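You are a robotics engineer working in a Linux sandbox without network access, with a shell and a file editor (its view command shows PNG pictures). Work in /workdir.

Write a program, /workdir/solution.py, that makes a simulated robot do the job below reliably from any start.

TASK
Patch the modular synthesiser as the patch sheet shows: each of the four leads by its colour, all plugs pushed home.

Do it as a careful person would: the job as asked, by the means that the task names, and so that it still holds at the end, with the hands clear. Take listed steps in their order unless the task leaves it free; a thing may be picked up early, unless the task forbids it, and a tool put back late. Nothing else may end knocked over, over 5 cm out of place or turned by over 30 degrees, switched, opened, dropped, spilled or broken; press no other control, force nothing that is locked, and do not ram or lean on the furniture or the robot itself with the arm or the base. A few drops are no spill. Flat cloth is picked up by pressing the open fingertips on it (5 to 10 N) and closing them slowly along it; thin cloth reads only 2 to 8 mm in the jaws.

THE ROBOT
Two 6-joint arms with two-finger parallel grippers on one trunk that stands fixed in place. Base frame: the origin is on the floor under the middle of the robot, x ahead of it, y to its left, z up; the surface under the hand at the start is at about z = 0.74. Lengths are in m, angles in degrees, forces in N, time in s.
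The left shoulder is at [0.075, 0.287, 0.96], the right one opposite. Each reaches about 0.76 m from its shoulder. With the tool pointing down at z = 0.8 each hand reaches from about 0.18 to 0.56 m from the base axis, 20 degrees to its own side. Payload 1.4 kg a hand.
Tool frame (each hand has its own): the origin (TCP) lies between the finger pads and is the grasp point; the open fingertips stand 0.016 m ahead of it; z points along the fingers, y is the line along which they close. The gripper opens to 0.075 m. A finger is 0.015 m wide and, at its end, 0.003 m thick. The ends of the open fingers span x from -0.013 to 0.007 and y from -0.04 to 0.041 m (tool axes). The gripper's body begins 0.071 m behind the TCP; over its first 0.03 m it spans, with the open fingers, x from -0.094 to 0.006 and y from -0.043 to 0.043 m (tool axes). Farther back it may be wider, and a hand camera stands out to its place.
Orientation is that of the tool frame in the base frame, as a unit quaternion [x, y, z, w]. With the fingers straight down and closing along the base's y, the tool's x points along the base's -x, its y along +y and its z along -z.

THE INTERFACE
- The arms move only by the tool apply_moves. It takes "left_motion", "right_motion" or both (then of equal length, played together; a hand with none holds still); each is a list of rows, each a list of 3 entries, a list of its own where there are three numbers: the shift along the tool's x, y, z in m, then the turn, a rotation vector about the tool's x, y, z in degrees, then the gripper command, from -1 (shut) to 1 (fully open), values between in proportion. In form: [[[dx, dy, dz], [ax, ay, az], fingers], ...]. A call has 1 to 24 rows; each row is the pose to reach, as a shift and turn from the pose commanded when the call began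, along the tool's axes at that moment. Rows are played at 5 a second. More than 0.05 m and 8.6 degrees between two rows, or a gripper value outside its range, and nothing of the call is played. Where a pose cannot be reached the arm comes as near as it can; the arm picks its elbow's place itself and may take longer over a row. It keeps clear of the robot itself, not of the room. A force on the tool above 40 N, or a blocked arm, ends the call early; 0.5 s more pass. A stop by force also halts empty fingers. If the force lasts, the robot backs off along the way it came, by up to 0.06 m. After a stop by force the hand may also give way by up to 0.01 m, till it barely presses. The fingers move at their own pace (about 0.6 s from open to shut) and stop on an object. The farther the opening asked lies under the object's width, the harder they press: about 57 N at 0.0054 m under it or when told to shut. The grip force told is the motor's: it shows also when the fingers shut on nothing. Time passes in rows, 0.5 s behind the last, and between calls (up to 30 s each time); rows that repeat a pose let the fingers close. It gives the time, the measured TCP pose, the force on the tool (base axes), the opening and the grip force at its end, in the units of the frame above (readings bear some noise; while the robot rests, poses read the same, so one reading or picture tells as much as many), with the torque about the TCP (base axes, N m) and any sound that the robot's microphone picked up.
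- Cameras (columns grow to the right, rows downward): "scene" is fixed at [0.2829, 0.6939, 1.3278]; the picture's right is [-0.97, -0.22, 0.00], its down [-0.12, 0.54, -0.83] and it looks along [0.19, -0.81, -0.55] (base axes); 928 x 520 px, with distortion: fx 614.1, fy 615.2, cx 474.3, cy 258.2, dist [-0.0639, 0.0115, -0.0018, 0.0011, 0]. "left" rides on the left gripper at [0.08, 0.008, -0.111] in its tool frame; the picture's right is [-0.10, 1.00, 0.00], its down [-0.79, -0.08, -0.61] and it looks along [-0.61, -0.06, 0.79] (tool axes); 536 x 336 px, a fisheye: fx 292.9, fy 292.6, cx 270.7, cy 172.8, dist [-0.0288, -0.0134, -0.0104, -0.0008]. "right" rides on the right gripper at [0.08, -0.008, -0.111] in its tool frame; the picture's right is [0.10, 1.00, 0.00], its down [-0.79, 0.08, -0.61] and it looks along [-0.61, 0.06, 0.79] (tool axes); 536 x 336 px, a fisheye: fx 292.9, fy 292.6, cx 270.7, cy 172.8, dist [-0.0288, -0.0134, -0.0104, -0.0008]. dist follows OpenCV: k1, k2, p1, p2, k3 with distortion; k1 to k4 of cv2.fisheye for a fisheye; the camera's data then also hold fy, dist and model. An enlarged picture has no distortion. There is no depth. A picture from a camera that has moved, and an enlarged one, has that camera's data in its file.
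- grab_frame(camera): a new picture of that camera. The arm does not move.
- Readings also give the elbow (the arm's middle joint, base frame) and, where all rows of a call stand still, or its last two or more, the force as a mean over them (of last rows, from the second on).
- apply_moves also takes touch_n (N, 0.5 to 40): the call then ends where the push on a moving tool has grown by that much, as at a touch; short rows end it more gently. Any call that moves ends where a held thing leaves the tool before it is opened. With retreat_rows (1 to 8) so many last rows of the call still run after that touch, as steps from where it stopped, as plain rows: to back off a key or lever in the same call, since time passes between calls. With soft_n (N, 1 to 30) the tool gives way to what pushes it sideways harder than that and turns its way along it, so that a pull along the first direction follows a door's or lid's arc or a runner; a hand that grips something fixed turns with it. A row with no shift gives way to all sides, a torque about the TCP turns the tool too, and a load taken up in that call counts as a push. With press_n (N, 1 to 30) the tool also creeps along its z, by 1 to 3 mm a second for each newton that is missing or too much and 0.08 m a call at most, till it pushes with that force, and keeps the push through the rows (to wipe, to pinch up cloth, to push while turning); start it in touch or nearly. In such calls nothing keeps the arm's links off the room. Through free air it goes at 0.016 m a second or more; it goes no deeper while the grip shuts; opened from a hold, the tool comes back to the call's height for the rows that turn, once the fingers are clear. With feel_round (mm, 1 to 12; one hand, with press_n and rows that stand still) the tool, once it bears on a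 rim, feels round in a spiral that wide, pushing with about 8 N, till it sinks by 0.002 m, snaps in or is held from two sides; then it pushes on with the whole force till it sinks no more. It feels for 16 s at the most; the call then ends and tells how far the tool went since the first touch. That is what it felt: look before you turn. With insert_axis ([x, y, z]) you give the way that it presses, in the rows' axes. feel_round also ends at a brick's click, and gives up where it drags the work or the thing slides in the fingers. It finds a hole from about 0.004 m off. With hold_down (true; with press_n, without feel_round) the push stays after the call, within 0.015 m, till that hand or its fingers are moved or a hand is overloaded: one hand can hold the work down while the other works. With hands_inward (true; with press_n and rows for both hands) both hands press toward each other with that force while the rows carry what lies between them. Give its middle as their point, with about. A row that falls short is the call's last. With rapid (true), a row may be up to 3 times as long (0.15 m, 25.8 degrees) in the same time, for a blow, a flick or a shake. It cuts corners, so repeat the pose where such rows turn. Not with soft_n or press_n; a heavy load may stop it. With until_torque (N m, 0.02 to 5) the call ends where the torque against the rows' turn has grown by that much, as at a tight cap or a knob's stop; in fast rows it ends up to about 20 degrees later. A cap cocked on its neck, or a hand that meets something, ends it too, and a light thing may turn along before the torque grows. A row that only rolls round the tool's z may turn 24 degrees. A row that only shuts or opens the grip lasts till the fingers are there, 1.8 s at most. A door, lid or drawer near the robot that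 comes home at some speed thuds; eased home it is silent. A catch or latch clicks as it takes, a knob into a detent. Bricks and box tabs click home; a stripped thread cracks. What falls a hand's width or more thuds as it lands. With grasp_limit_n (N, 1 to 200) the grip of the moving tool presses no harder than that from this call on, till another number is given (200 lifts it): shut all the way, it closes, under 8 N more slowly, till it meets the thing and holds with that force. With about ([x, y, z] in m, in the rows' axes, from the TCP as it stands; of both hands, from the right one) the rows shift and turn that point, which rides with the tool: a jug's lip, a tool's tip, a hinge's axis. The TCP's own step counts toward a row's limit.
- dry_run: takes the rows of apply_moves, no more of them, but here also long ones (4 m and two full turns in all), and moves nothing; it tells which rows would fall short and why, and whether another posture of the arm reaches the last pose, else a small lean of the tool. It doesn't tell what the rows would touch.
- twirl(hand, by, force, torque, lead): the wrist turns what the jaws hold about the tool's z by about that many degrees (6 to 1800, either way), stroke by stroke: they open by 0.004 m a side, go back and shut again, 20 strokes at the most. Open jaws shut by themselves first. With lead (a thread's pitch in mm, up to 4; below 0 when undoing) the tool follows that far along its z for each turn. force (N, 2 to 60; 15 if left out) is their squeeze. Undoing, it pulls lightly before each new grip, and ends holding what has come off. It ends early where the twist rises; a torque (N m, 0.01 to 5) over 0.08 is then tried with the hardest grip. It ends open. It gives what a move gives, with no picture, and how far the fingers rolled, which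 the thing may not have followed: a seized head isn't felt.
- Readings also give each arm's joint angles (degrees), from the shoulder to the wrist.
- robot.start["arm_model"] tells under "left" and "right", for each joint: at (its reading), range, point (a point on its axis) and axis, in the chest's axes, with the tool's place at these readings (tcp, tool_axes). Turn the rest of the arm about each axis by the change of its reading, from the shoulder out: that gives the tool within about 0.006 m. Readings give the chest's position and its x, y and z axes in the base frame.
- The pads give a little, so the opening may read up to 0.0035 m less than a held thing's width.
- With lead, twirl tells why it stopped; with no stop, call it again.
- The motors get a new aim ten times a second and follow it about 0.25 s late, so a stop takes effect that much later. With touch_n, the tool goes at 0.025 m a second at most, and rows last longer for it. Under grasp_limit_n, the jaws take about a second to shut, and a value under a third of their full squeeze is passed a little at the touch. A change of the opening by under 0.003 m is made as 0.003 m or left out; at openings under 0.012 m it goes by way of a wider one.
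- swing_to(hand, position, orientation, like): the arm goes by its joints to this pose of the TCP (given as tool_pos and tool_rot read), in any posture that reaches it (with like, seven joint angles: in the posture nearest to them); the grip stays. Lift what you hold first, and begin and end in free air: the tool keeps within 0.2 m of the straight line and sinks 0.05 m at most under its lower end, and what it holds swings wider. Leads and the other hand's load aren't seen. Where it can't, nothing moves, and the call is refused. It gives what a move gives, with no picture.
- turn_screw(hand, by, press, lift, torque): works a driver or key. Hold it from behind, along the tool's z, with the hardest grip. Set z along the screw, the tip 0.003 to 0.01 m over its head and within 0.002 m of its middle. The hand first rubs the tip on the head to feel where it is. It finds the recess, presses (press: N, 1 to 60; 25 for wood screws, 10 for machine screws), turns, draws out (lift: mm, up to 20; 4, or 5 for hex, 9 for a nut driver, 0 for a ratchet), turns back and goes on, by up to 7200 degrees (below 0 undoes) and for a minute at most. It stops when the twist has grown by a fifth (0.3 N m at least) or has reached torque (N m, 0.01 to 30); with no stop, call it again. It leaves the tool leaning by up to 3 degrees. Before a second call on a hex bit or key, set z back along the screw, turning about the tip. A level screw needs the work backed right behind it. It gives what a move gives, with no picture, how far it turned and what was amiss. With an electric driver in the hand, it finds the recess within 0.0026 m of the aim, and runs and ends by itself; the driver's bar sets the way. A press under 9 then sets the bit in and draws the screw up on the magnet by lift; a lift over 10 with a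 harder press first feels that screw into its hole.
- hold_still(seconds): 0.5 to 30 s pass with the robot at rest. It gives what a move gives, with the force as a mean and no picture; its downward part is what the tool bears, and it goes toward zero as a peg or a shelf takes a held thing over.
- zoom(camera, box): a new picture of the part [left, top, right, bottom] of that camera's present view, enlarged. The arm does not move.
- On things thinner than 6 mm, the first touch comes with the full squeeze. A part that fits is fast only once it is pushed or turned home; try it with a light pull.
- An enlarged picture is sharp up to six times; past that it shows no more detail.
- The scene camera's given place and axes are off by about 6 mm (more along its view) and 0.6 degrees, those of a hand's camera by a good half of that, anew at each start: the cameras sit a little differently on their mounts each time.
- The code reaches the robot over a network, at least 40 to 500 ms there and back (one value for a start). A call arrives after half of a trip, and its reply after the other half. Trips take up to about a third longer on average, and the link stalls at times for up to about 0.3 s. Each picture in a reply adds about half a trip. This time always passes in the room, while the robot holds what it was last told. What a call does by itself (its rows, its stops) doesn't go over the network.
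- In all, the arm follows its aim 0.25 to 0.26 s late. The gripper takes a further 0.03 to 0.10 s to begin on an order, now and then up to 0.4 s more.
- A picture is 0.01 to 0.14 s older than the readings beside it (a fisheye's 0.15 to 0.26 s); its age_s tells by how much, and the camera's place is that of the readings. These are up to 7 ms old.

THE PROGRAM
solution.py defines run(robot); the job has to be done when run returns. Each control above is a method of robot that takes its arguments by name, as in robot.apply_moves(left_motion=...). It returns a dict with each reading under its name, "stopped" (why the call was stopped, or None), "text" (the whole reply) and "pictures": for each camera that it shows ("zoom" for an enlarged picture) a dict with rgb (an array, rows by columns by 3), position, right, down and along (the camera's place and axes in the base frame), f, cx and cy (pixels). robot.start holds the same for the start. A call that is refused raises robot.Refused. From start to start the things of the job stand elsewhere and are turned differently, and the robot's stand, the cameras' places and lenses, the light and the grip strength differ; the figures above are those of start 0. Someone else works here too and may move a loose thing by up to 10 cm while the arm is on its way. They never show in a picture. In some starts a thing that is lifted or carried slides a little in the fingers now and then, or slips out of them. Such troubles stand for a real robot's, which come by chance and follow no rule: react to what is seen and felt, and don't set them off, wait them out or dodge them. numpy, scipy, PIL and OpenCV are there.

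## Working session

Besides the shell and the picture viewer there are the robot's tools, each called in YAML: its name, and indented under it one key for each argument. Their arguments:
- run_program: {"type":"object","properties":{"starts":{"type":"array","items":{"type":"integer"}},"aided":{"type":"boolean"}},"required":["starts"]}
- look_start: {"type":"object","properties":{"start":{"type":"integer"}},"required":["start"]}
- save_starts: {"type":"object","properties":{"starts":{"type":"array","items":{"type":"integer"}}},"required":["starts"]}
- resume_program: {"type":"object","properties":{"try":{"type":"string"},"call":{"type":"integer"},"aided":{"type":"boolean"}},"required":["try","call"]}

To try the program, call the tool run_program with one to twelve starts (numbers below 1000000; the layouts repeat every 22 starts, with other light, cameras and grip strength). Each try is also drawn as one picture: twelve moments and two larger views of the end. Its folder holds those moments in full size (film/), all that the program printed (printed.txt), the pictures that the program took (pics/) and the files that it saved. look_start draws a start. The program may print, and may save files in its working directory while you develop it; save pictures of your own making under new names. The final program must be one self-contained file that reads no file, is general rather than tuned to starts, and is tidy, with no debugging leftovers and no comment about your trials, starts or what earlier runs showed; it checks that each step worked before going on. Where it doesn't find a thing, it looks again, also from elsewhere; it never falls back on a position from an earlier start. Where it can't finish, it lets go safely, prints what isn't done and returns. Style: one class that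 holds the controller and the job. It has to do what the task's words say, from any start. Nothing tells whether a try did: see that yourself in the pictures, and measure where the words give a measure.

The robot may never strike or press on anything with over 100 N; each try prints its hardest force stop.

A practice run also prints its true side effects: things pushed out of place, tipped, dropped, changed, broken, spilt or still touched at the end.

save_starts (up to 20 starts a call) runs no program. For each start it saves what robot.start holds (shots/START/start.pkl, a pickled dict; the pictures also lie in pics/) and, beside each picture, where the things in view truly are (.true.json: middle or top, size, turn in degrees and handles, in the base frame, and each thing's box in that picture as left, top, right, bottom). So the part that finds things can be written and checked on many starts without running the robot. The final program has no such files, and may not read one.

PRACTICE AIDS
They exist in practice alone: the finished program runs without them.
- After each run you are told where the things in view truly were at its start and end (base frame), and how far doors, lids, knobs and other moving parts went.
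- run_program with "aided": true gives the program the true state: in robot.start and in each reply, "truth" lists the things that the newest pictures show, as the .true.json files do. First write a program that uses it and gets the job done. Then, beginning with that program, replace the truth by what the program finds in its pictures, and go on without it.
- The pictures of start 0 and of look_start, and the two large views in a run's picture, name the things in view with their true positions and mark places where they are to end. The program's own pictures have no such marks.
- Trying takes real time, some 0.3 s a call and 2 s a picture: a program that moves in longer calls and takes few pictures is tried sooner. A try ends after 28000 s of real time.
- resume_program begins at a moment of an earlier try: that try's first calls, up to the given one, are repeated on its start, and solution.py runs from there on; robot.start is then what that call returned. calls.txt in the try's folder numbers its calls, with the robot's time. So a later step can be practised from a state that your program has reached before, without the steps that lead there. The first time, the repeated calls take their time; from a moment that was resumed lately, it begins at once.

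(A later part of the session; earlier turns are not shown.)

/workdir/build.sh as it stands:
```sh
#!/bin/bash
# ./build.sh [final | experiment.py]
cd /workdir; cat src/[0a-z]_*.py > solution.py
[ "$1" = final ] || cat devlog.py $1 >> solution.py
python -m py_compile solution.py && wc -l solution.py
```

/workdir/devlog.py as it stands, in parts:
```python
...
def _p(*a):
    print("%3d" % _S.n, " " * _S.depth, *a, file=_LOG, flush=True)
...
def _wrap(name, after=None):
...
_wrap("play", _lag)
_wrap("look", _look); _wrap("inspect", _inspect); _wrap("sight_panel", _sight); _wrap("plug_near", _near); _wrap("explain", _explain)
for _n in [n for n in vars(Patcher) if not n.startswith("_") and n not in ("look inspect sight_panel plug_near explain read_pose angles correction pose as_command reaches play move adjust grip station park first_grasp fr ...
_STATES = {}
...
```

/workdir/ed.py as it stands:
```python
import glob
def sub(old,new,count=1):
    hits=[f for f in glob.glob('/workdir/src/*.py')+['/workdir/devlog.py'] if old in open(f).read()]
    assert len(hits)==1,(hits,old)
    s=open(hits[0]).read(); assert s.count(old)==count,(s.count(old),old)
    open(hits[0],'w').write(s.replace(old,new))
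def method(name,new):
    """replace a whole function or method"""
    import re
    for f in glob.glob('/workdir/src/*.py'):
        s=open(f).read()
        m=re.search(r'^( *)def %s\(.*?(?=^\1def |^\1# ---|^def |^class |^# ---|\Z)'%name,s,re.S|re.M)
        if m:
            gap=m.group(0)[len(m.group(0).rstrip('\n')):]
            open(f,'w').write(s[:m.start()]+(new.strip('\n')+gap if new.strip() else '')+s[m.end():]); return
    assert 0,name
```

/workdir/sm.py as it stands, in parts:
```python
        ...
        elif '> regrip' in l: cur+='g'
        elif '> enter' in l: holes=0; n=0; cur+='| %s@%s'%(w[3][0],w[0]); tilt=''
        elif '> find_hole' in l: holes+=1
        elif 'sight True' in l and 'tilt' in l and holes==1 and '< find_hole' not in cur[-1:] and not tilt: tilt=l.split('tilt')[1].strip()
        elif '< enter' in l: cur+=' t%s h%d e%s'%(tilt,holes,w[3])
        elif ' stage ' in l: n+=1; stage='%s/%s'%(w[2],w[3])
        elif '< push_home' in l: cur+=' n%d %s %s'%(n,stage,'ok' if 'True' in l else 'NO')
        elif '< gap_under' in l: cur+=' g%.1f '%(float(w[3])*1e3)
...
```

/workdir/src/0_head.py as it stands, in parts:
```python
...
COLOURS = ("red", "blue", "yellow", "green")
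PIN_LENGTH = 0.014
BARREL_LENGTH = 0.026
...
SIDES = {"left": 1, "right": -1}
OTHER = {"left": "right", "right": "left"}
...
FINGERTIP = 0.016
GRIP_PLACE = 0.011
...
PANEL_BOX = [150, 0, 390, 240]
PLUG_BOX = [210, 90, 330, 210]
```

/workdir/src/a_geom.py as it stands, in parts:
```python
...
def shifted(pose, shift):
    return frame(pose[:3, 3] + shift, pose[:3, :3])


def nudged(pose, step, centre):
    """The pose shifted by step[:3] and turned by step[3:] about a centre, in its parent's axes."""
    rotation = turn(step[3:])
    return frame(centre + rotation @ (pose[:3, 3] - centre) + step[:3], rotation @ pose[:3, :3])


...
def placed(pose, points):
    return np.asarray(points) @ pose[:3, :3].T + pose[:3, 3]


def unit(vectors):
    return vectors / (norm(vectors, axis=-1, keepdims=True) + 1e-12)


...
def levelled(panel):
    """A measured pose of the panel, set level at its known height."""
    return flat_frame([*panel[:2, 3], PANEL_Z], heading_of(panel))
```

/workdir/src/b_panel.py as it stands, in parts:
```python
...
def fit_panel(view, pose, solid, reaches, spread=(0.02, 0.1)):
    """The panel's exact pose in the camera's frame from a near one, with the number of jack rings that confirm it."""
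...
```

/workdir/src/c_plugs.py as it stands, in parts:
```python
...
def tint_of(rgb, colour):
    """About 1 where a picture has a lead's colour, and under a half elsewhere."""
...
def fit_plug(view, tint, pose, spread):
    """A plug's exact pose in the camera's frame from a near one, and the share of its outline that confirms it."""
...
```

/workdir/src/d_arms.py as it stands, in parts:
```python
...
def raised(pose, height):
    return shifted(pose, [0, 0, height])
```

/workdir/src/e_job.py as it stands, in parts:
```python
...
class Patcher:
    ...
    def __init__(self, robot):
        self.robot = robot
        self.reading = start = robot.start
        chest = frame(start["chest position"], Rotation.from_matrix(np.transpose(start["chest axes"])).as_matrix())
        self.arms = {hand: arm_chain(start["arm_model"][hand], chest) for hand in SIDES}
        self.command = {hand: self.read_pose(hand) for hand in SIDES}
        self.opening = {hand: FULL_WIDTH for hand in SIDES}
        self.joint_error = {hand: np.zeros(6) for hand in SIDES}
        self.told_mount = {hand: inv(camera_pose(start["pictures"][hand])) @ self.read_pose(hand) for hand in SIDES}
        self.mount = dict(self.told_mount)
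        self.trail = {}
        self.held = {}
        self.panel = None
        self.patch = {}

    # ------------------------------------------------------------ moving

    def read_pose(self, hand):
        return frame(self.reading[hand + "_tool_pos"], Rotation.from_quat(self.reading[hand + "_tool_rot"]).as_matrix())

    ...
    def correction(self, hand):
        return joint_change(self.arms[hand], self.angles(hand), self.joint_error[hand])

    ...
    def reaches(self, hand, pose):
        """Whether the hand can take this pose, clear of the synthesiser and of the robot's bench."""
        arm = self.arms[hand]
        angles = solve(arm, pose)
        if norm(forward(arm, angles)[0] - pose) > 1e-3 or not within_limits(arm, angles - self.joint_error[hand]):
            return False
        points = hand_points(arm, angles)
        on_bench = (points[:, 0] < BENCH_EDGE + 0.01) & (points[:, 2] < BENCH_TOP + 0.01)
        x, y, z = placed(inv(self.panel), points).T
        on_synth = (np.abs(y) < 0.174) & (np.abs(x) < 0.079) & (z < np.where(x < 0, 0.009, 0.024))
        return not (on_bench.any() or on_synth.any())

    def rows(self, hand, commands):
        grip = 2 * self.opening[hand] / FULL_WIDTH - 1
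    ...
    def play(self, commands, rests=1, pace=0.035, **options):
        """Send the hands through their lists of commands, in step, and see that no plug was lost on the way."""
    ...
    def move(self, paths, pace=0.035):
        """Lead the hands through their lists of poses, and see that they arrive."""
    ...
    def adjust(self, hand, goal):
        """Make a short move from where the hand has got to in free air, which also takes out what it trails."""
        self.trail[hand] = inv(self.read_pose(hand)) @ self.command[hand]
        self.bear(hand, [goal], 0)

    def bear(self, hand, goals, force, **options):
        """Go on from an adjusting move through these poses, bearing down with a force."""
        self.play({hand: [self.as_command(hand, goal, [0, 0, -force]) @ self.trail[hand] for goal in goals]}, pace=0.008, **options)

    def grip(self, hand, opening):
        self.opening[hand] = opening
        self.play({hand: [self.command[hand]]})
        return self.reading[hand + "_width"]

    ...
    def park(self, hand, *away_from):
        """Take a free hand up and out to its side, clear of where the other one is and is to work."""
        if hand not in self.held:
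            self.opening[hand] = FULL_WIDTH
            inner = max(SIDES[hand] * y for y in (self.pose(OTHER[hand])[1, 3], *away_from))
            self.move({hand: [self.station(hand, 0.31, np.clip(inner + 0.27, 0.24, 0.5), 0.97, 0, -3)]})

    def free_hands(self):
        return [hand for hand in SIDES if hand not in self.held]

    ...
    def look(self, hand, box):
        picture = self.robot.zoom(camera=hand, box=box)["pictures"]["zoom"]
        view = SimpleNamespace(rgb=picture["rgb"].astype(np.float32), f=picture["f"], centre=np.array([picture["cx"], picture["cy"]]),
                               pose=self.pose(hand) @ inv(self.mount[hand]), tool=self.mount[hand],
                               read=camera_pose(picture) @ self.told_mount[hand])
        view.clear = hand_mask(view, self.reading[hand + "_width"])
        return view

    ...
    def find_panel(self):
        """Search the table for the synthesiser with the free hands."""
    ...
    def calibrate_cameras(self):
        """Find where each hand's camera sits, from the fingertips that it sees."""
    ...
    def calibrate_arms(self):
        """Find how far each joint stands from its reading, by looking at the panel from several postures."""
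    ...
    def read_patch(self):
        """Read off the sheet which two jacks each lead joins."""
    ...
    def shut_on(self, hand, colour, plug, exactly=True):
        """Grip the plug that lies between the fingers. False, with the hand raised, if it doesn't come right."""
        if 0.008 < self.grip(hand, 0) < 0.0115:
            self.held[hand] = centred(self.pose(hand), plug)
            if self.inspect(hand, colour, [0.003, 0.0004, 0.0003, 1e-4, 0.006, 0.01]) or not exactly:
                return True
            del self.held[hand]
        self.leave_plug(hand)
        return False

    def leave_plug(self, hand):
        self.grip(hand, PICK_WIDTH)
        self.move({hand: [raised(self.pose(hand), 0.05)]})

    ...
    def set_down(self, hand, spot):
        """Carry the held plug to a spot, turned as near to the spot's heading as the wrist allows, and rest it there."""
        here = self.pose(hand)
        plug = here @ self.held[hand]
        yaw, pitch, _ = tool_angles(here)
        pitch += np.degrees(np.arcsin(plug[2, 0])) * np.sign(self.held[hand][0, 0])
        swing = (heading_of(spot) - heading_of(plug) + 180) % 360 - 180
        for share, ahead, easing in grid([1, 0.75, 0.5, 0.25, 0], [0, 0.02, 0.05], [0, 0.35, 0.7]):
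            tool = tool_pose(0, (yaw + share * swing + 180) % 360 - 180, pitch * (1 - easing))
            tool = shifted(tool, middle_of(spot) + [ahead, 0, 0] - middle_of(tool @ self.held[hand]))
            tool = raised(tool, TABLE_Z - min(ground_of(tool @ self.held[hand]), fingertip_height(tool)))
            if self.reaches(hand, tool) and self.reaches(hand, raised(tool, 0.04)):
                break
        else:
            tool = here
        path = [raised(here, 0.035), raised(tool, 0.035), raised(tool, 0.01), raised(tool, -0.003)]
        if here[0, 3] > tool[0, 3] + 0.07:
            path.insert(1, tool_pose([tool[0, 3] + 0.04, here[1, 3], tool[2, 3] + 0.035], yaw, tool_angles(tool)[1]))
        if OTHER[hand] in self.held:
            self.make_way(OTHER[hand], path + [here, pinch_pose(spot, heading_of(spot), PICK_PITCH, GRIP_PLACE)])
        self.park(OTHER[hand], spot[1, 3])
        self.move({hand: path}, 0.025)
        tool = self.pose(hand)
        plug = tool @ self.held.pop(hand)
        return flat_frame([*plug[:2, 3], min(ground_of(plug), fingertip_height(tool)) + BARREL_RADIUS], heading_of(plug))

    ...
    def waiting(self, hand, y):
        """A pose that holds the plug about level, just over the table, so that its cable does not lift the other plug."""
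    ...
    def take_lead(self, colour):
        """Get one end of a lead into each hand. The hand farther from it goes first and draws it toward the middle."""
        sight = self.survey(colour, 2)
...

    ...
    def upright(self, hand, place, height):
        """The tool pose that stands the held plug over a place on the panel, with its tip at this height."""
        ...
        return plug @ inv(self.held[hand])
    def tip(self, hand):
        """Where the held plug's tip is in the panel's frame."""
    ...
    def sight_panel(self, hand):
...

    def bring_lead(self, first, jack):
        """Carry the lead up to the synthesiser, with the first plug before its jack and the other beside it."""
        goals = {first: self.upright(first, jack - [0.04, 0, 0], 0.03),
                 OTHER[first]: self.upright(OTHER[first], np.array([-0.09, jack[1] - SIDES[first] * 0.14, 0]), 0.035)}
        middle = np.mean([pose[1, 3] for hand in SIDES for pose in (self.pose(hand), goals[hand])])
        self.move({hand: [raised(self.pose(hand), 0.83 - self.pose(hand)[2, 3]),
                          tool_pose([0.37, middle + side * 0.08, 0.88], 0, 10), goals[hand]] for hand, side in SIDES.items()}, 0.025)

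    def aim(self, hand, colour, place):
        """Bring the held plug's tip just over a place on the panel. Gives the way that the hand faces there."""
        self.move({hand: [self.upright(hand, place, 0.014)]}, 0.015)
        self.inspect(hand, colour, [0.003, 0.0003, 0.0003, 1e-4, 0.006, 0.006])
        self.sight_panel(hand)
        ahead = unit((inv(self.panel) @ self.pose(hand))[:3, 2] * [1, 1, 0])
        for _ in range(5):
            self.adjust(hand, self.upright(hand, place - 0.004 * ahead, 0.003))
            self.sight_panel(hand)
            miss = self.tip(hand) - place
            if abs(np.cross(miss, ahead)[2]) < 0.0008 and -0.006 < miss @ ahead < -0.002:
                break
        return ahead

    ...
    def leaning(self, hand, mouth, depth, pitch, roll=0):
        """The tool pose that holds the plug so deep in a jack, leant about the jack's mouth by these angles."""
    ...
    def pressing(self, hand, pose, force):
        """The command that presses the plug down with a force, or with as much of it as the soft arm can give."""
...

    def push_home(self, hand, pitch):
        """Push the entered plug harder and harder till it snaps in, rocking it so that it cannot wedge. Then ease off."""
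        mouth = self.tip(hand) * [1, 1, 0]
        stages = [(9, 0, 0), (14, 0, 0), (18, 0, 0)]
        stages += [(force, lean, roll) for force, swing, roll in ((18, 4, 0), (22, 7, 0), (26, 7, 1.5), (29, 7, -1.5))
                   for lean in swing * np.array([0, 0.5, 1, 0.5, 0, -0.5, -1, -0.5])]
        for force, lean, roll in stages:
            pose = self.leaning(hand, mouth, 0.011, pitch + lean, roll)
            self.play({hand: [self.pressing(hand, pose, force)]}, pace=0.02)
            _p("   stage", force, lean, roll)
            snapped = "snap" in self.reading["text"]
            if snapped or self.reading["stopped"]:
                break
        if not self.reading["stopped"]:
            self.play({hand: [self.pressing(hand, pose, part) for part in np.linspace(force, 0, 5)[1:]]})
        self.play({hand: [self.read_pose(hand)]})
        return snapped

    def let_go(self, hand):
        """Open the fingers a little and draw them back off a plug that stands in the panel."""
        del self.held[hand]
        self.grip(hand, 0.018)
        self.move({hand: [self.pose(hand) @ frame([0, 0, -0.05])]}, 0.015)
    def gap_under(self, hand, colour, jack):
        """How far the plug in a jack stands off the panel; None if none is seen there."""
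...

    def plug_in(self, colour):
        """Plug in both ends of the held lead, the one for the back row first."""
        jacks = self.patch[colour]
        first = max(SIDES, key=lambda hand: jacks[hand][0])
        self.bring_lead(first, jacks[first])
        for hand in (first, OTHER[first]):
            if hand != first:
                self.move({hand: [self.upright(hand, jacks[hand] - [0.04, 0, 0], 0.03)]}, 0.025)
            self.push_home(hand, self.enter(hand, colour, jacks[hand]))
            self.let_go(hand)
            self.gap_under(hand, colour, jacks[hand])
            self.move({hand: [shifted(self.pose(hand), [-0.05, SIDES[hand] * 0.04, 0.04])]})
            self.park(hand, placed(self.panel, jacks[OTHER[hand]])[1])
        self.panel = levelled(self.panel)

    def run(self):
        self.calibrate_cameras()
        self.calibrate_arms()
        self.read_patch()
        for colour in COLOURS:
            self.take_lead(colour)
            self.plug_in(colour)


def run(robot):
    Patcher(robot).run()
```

View /workdir/view/m.png

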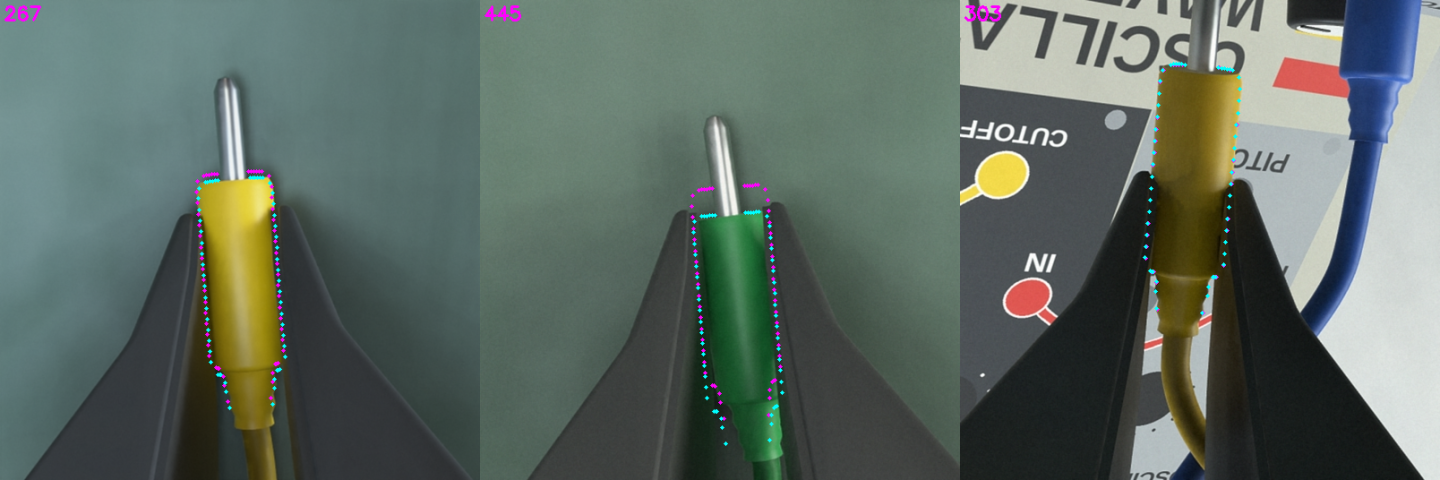

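```bash
cd /workdir && cat > /tmp/p.py <<'EOF'
from ed import *
sub("""        self.patch = {}

""","""        self.patch = {}
        self.seated = {}

""")
sub("""        on_synth = (np.abs(y) < 0.174) & (np.abs(x) < 0.079) & (z < np.where(x < 0, 0.009, 0.024))
        return not (on_bench.any() or on_synth.any())
""","""        on_synth = (np.abs(y) < 0.174) & (np.abs(x) < 0.079) & (z < np.where(x < 0, 0.009, 0.024))
        on_plugs = [(np.hypot(x - jack[0], y - jack[1]) < 0.028) & (z < 0.055) for jack in self.seated.values()]
        return not (on_bench.any() or on_synth.any() or np.any(on_plugs))
""")
sub("clear of the synthesiser and of the robot's bench","clear of the synthesiser, its plugs and the robot's bench")
sub("""        self.play({hand: [self.command[hand]]})
        return self.reading[hand + "_width"]""","""        self.play({hand: [self.command[hand]]}, rests=1 if opening else 3)
        return self.reading[hand + "_width"]""")
method("inspect",'''
    def inspect(self, hand, colour):
        """Measure how the plug sits between the fingers."""
        view = self.look(hand, PLUG_BOX)
        pose, share = fit_plug(view, tint_of(view.rgb, colour), view.tool @ self.held[hand], [0.004, 0.0006, 0.0003, 1e-4, 0.006, 0.03])
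        if share > 0.4:
            self.held[hand] = inv(view.tool) @ pose
        return share > 0.4
''')
sub("self.inspect(hand, colour, [0.003, 0.0003, 0.0003, 1e-4, 0.006, 0.006])","self.inspect(hand, colour)")
sub("""            if self.inspect(hand, colour, [0.003, 0.0004, 0.0003, 1e-4, 0.006, 0.01]) or not exactly:
""","""            seen = self.inspect(hand, colour)
            if not exactly or seen and abs(placed(inv(self.held[hand]), [0, 0, FINGERTIP])[0] - GRIP_PLACE) < 0.0065:
""")
sub("""        self.move({hand: path}, 0.025)
        tool = self.pose(hand)
""","""        self.move({hand: path[:-1]}, 0.025)
        self.move({hand: path[-1:]}, 0.005)
        tool = self.pose(hand)
""")
sub("""    def bring_lead(self""",'''    def follow_panel(self, hand):
        """Sight the panel from close over it, where the view is too flat for more than a small correction."""
        view = self.look(hand, PANEL_BOX)
        pose, _, count = fit_panel(view, inv(view.pose) @ self.panel, True, (8, 5, 3, 2), (0.002, 0.008))
        if count >= 40:
            self.panel = view.pose @ pose

    def bring_lead(self''')
method("aim",'''
    def aim(self, hand, colour, jack):
        """Bring the held plug's tip just short of a jack and just over the panel. Gives the way that the hand faces there."""
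        self.move({hand: [self.upright(hand, jack, 0.014)]}, 0.015)
        self.inspect(hand, colour)
        self.follow_panel(hand)
        ahead = unit((inv(self.panel) @ self.pose(hand))[:3, 2] * [1, 1, 0])
        for _ in range(5):
            self.adjust(hand, self.upright(hand, jack - 0.004 * ahead, 0.003))
            self.follow_panel(hand)
            miss = self.tip(hand) - jack
            if abs(np.cross(miss, ahead)[2]) < 0.0008 and -0.006 < miss @ ahead < -0.002:
                break
        return ahead
''')
method("find_hole",'''
    def find_hole(self, hand, colour, jack, shift):
        """Get the tip into a jack's mouth. The camera tells depth poorly, so the tip lands short and slides ahead."""
        ahead = self.aim(hand, colour, jack + shift)
        start = self.tip(hand) * [1, 1, 0]
        for stretch in np.arange(0, 0.016, 0.001).reshape(-1, 4):
            self.bear(hand, [self.upright(hand, start + way * ahead, 0) for way in stretch], 2.5)
            self.follow_panel(hand)
            if self.tip(hand)[2] < -0.0012:
                return True
        return False
''')
method("ease_in",'''
    def ease_in(self, hand, jack):
        """Sink the pin from the jack's mouth to its catch, and learn from that how the plug leans in the fingers."""
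        self.bear(hand, [self.upright(hand, self.tip(hand) * [1, 1, 0], -0.005)] * 2, 4)
        self.follow_panel(hand)
        tool = inv(self.panel) @ self.pose(hand)
        ahead = unit(tool[:3, 2] * [1, 1, 0])
        beyond = (self.tip(hand) - jack) @ ahead
        lean = beyond / (PIN_LENGTH + BARREL_LENGTH) + np.radians(1.5)
        self.held[hand] = inv(tool) @ nudged(tool @ self.held[hand], np.r_[-beyond * ahead, lean * tool[:3, 1]], self.tip(hand))
        for pitch in (0, 4, -4, 8, -8):
            self.bear(hand, [self.leaning(hand, self.tip(hand) * [1, 1, 0], 0.006, pitch)] * 2, 7)
            self.follow_panel(hand)
            if self.tip(hand)[2] < -0.0045:
                return pitch
        return None
''')
method("enter",'''
    def seat(self, hand, colour, jack):
        """Steer the held plug into a jack and push it home; if it wedges, draw it out and begin again."""
        self.move({hand: [self.upright(hand, jack - [0.04, 0, 0], 0.03)]}, 0.025)
        if not self.sight_panel(hand):
            raise RuntimeError("the panel is not where it was")
        for back in (0, 0.005, 0, 0.008, 0):
            pitch = self.ease_in(hand, jack) if self.find_hole(hand, colour, jack, [-back, 0, 0]) else None
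            if pitch is not None and self.push_home(hand, pitch):
                return
            self.move({hand: [raised(self.pose(hand), 0.02)]}, 0.006)
        raise RuntimeError(f"a {colour} plug does not go into its jack")
''')
method("push_home",'''
    def push_home(self, hand, pitch):
        """Push the entered plug harder and harder till it snaps in, rocking it so that it cannot wedge. Then ease off."""
        mouth = self.tip(hand) * [1, 1, 0]
        stages = [(12, 0, 0), (16, 0, 0)]
        stages += [(force, lean, roll) for force, swing, roll in ((19, 4, 0), (22, 7, 0), (26, 7, 1.5), (29, 7, -1.5))
                   for lean in swing * np.array([0, 0.5, 1, 0.5, 0, -0.5, -1, -0.5])]
        for force, lean, roll in stages:
            pose = self.leaning(hand, mouth, 0.011, pitch + lean, roll)
            self.play({hand: [self.pressing(hand, pose, force)]}, pace=0.02)
            _p("   stage", force, lean, roll)
            snapped = "snap" in self.reading["text"]
            if snapped or self.reading["stopped"]:
                break
        if snapped and not self.reading["stopped"]:
            self.play({hand: [self.pressing(hand, self.leaning(hand, mouth, 0.014, pitch + lean + extra, roll), force + 2)
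                              for extra in (0, 2, 2, 0, 0, -2, -2, 0)]})
        if not self.reading["stopped"]:
            self.play({hand: [self.pressing(hand, pose, part) for part in np.linspace(force, 0, 5)[1:]]})
        self.play({hand: [self.read_pose(hand)]})
        return snapped
''')
sub("""        self.sight_panel(hand)
        view = self.look(hand, [200, 20, 340, 160])""","""        self.follow_panel(hand)
        view = self.look(hand, [200, 20, 340, 160])""")
method("plug_in",'''
    def plug_in(self, colour):
        """Plug in the held ends of a lead, the one for the back row first."""
        jacks = self.patch[colour]
        hands = sorted(self.held, key=lambda hand: -jacks[hand][0])
        self.bring_lead(hands[0], jacks[hands[0]])
        for hand in hands:
            self.seat(hand, colour, jacks[hand])
            self.seated[colour, hand] = jacks[hand]
            self.let_go(hand)
            self.gap_under(hand, colour, jacks[hand])
            self.move({hand: [shifted(self.pose(hand), [-0.05, SIDES[hand] * 0.04, 0.04])]})
            self.park(hand, placed(self.panel, jacks[OTHER[hand]])[1])
        self.panel = levelled(self.panel)

    def lay_down(self):
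        """Put whatever the hands hold back on the table, and raise them."""
        self.command = {hand: self.read_pose(hand) for hand in SIDES}
        self.move({hand: [raised(self.pose(hand), max(0.88 - self.pose(hand)[2, 3], 0))] for hand in SIDES}, 0.015)
        for hand in self.free_hands():
            self.park(hand)
        if self.held:
            goals = {hand: self.waiting(hand, 0.1) for hand in self.held}
            self.move({hand: [raised(goal, 0.08), raised(goal, -0.015)] for hand, goal in goals.items()}, 0.02)
            self.held.clear()
            for hand in goals:
                self.leave_plug(hand)
''')
method("run",'''
    def patch_lead(self, colour):
        for _ in range(4):
            try:
                self.take_lead(colour)
                self.plug_in(colour)
                return
            except (RuntimeError, self.robot.Refused) as trouble:
                print(f"The {colour} lead: {trouble}.")
                if any(colour == done for done, _ in self.seated):
                    raise
                self.lay_down()
                self.find_panel()

    def run(self):
        self.calibrate_cameras()
        self.calibrate_arms()
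        self.read_patch()
        for colour in COLOURS:
            self.patch_lead(colour)
''')
sub('_wrap("sight_panel", _sight);','_wrap("sight_panel", _sight); _wrap("follow_panel", _sight);')
sub('"look inspect sight_panel','"look inspect follow_panel sight_panel')
EOF
PYTHONPATH=. python /tmp/p.py && ./build.sh && python - <<'EOF'
import re
s=open('/workdir/sm.py').read()
s=s.replace("'> enter'","'> seat'").replace("'sight True' in l","'sight' in l").replace("elif '< enter' in l: cur+=' t%s h%d e%s'%(tilt,holes,w[3])","elif '> push_home' in l: cur+=' t%s h%d e%s'%(tilt,holes,w[4]); n=0")
open('/workdir/sm.py','w').write(s)
EOF
```

```text
1311 solution.py
```

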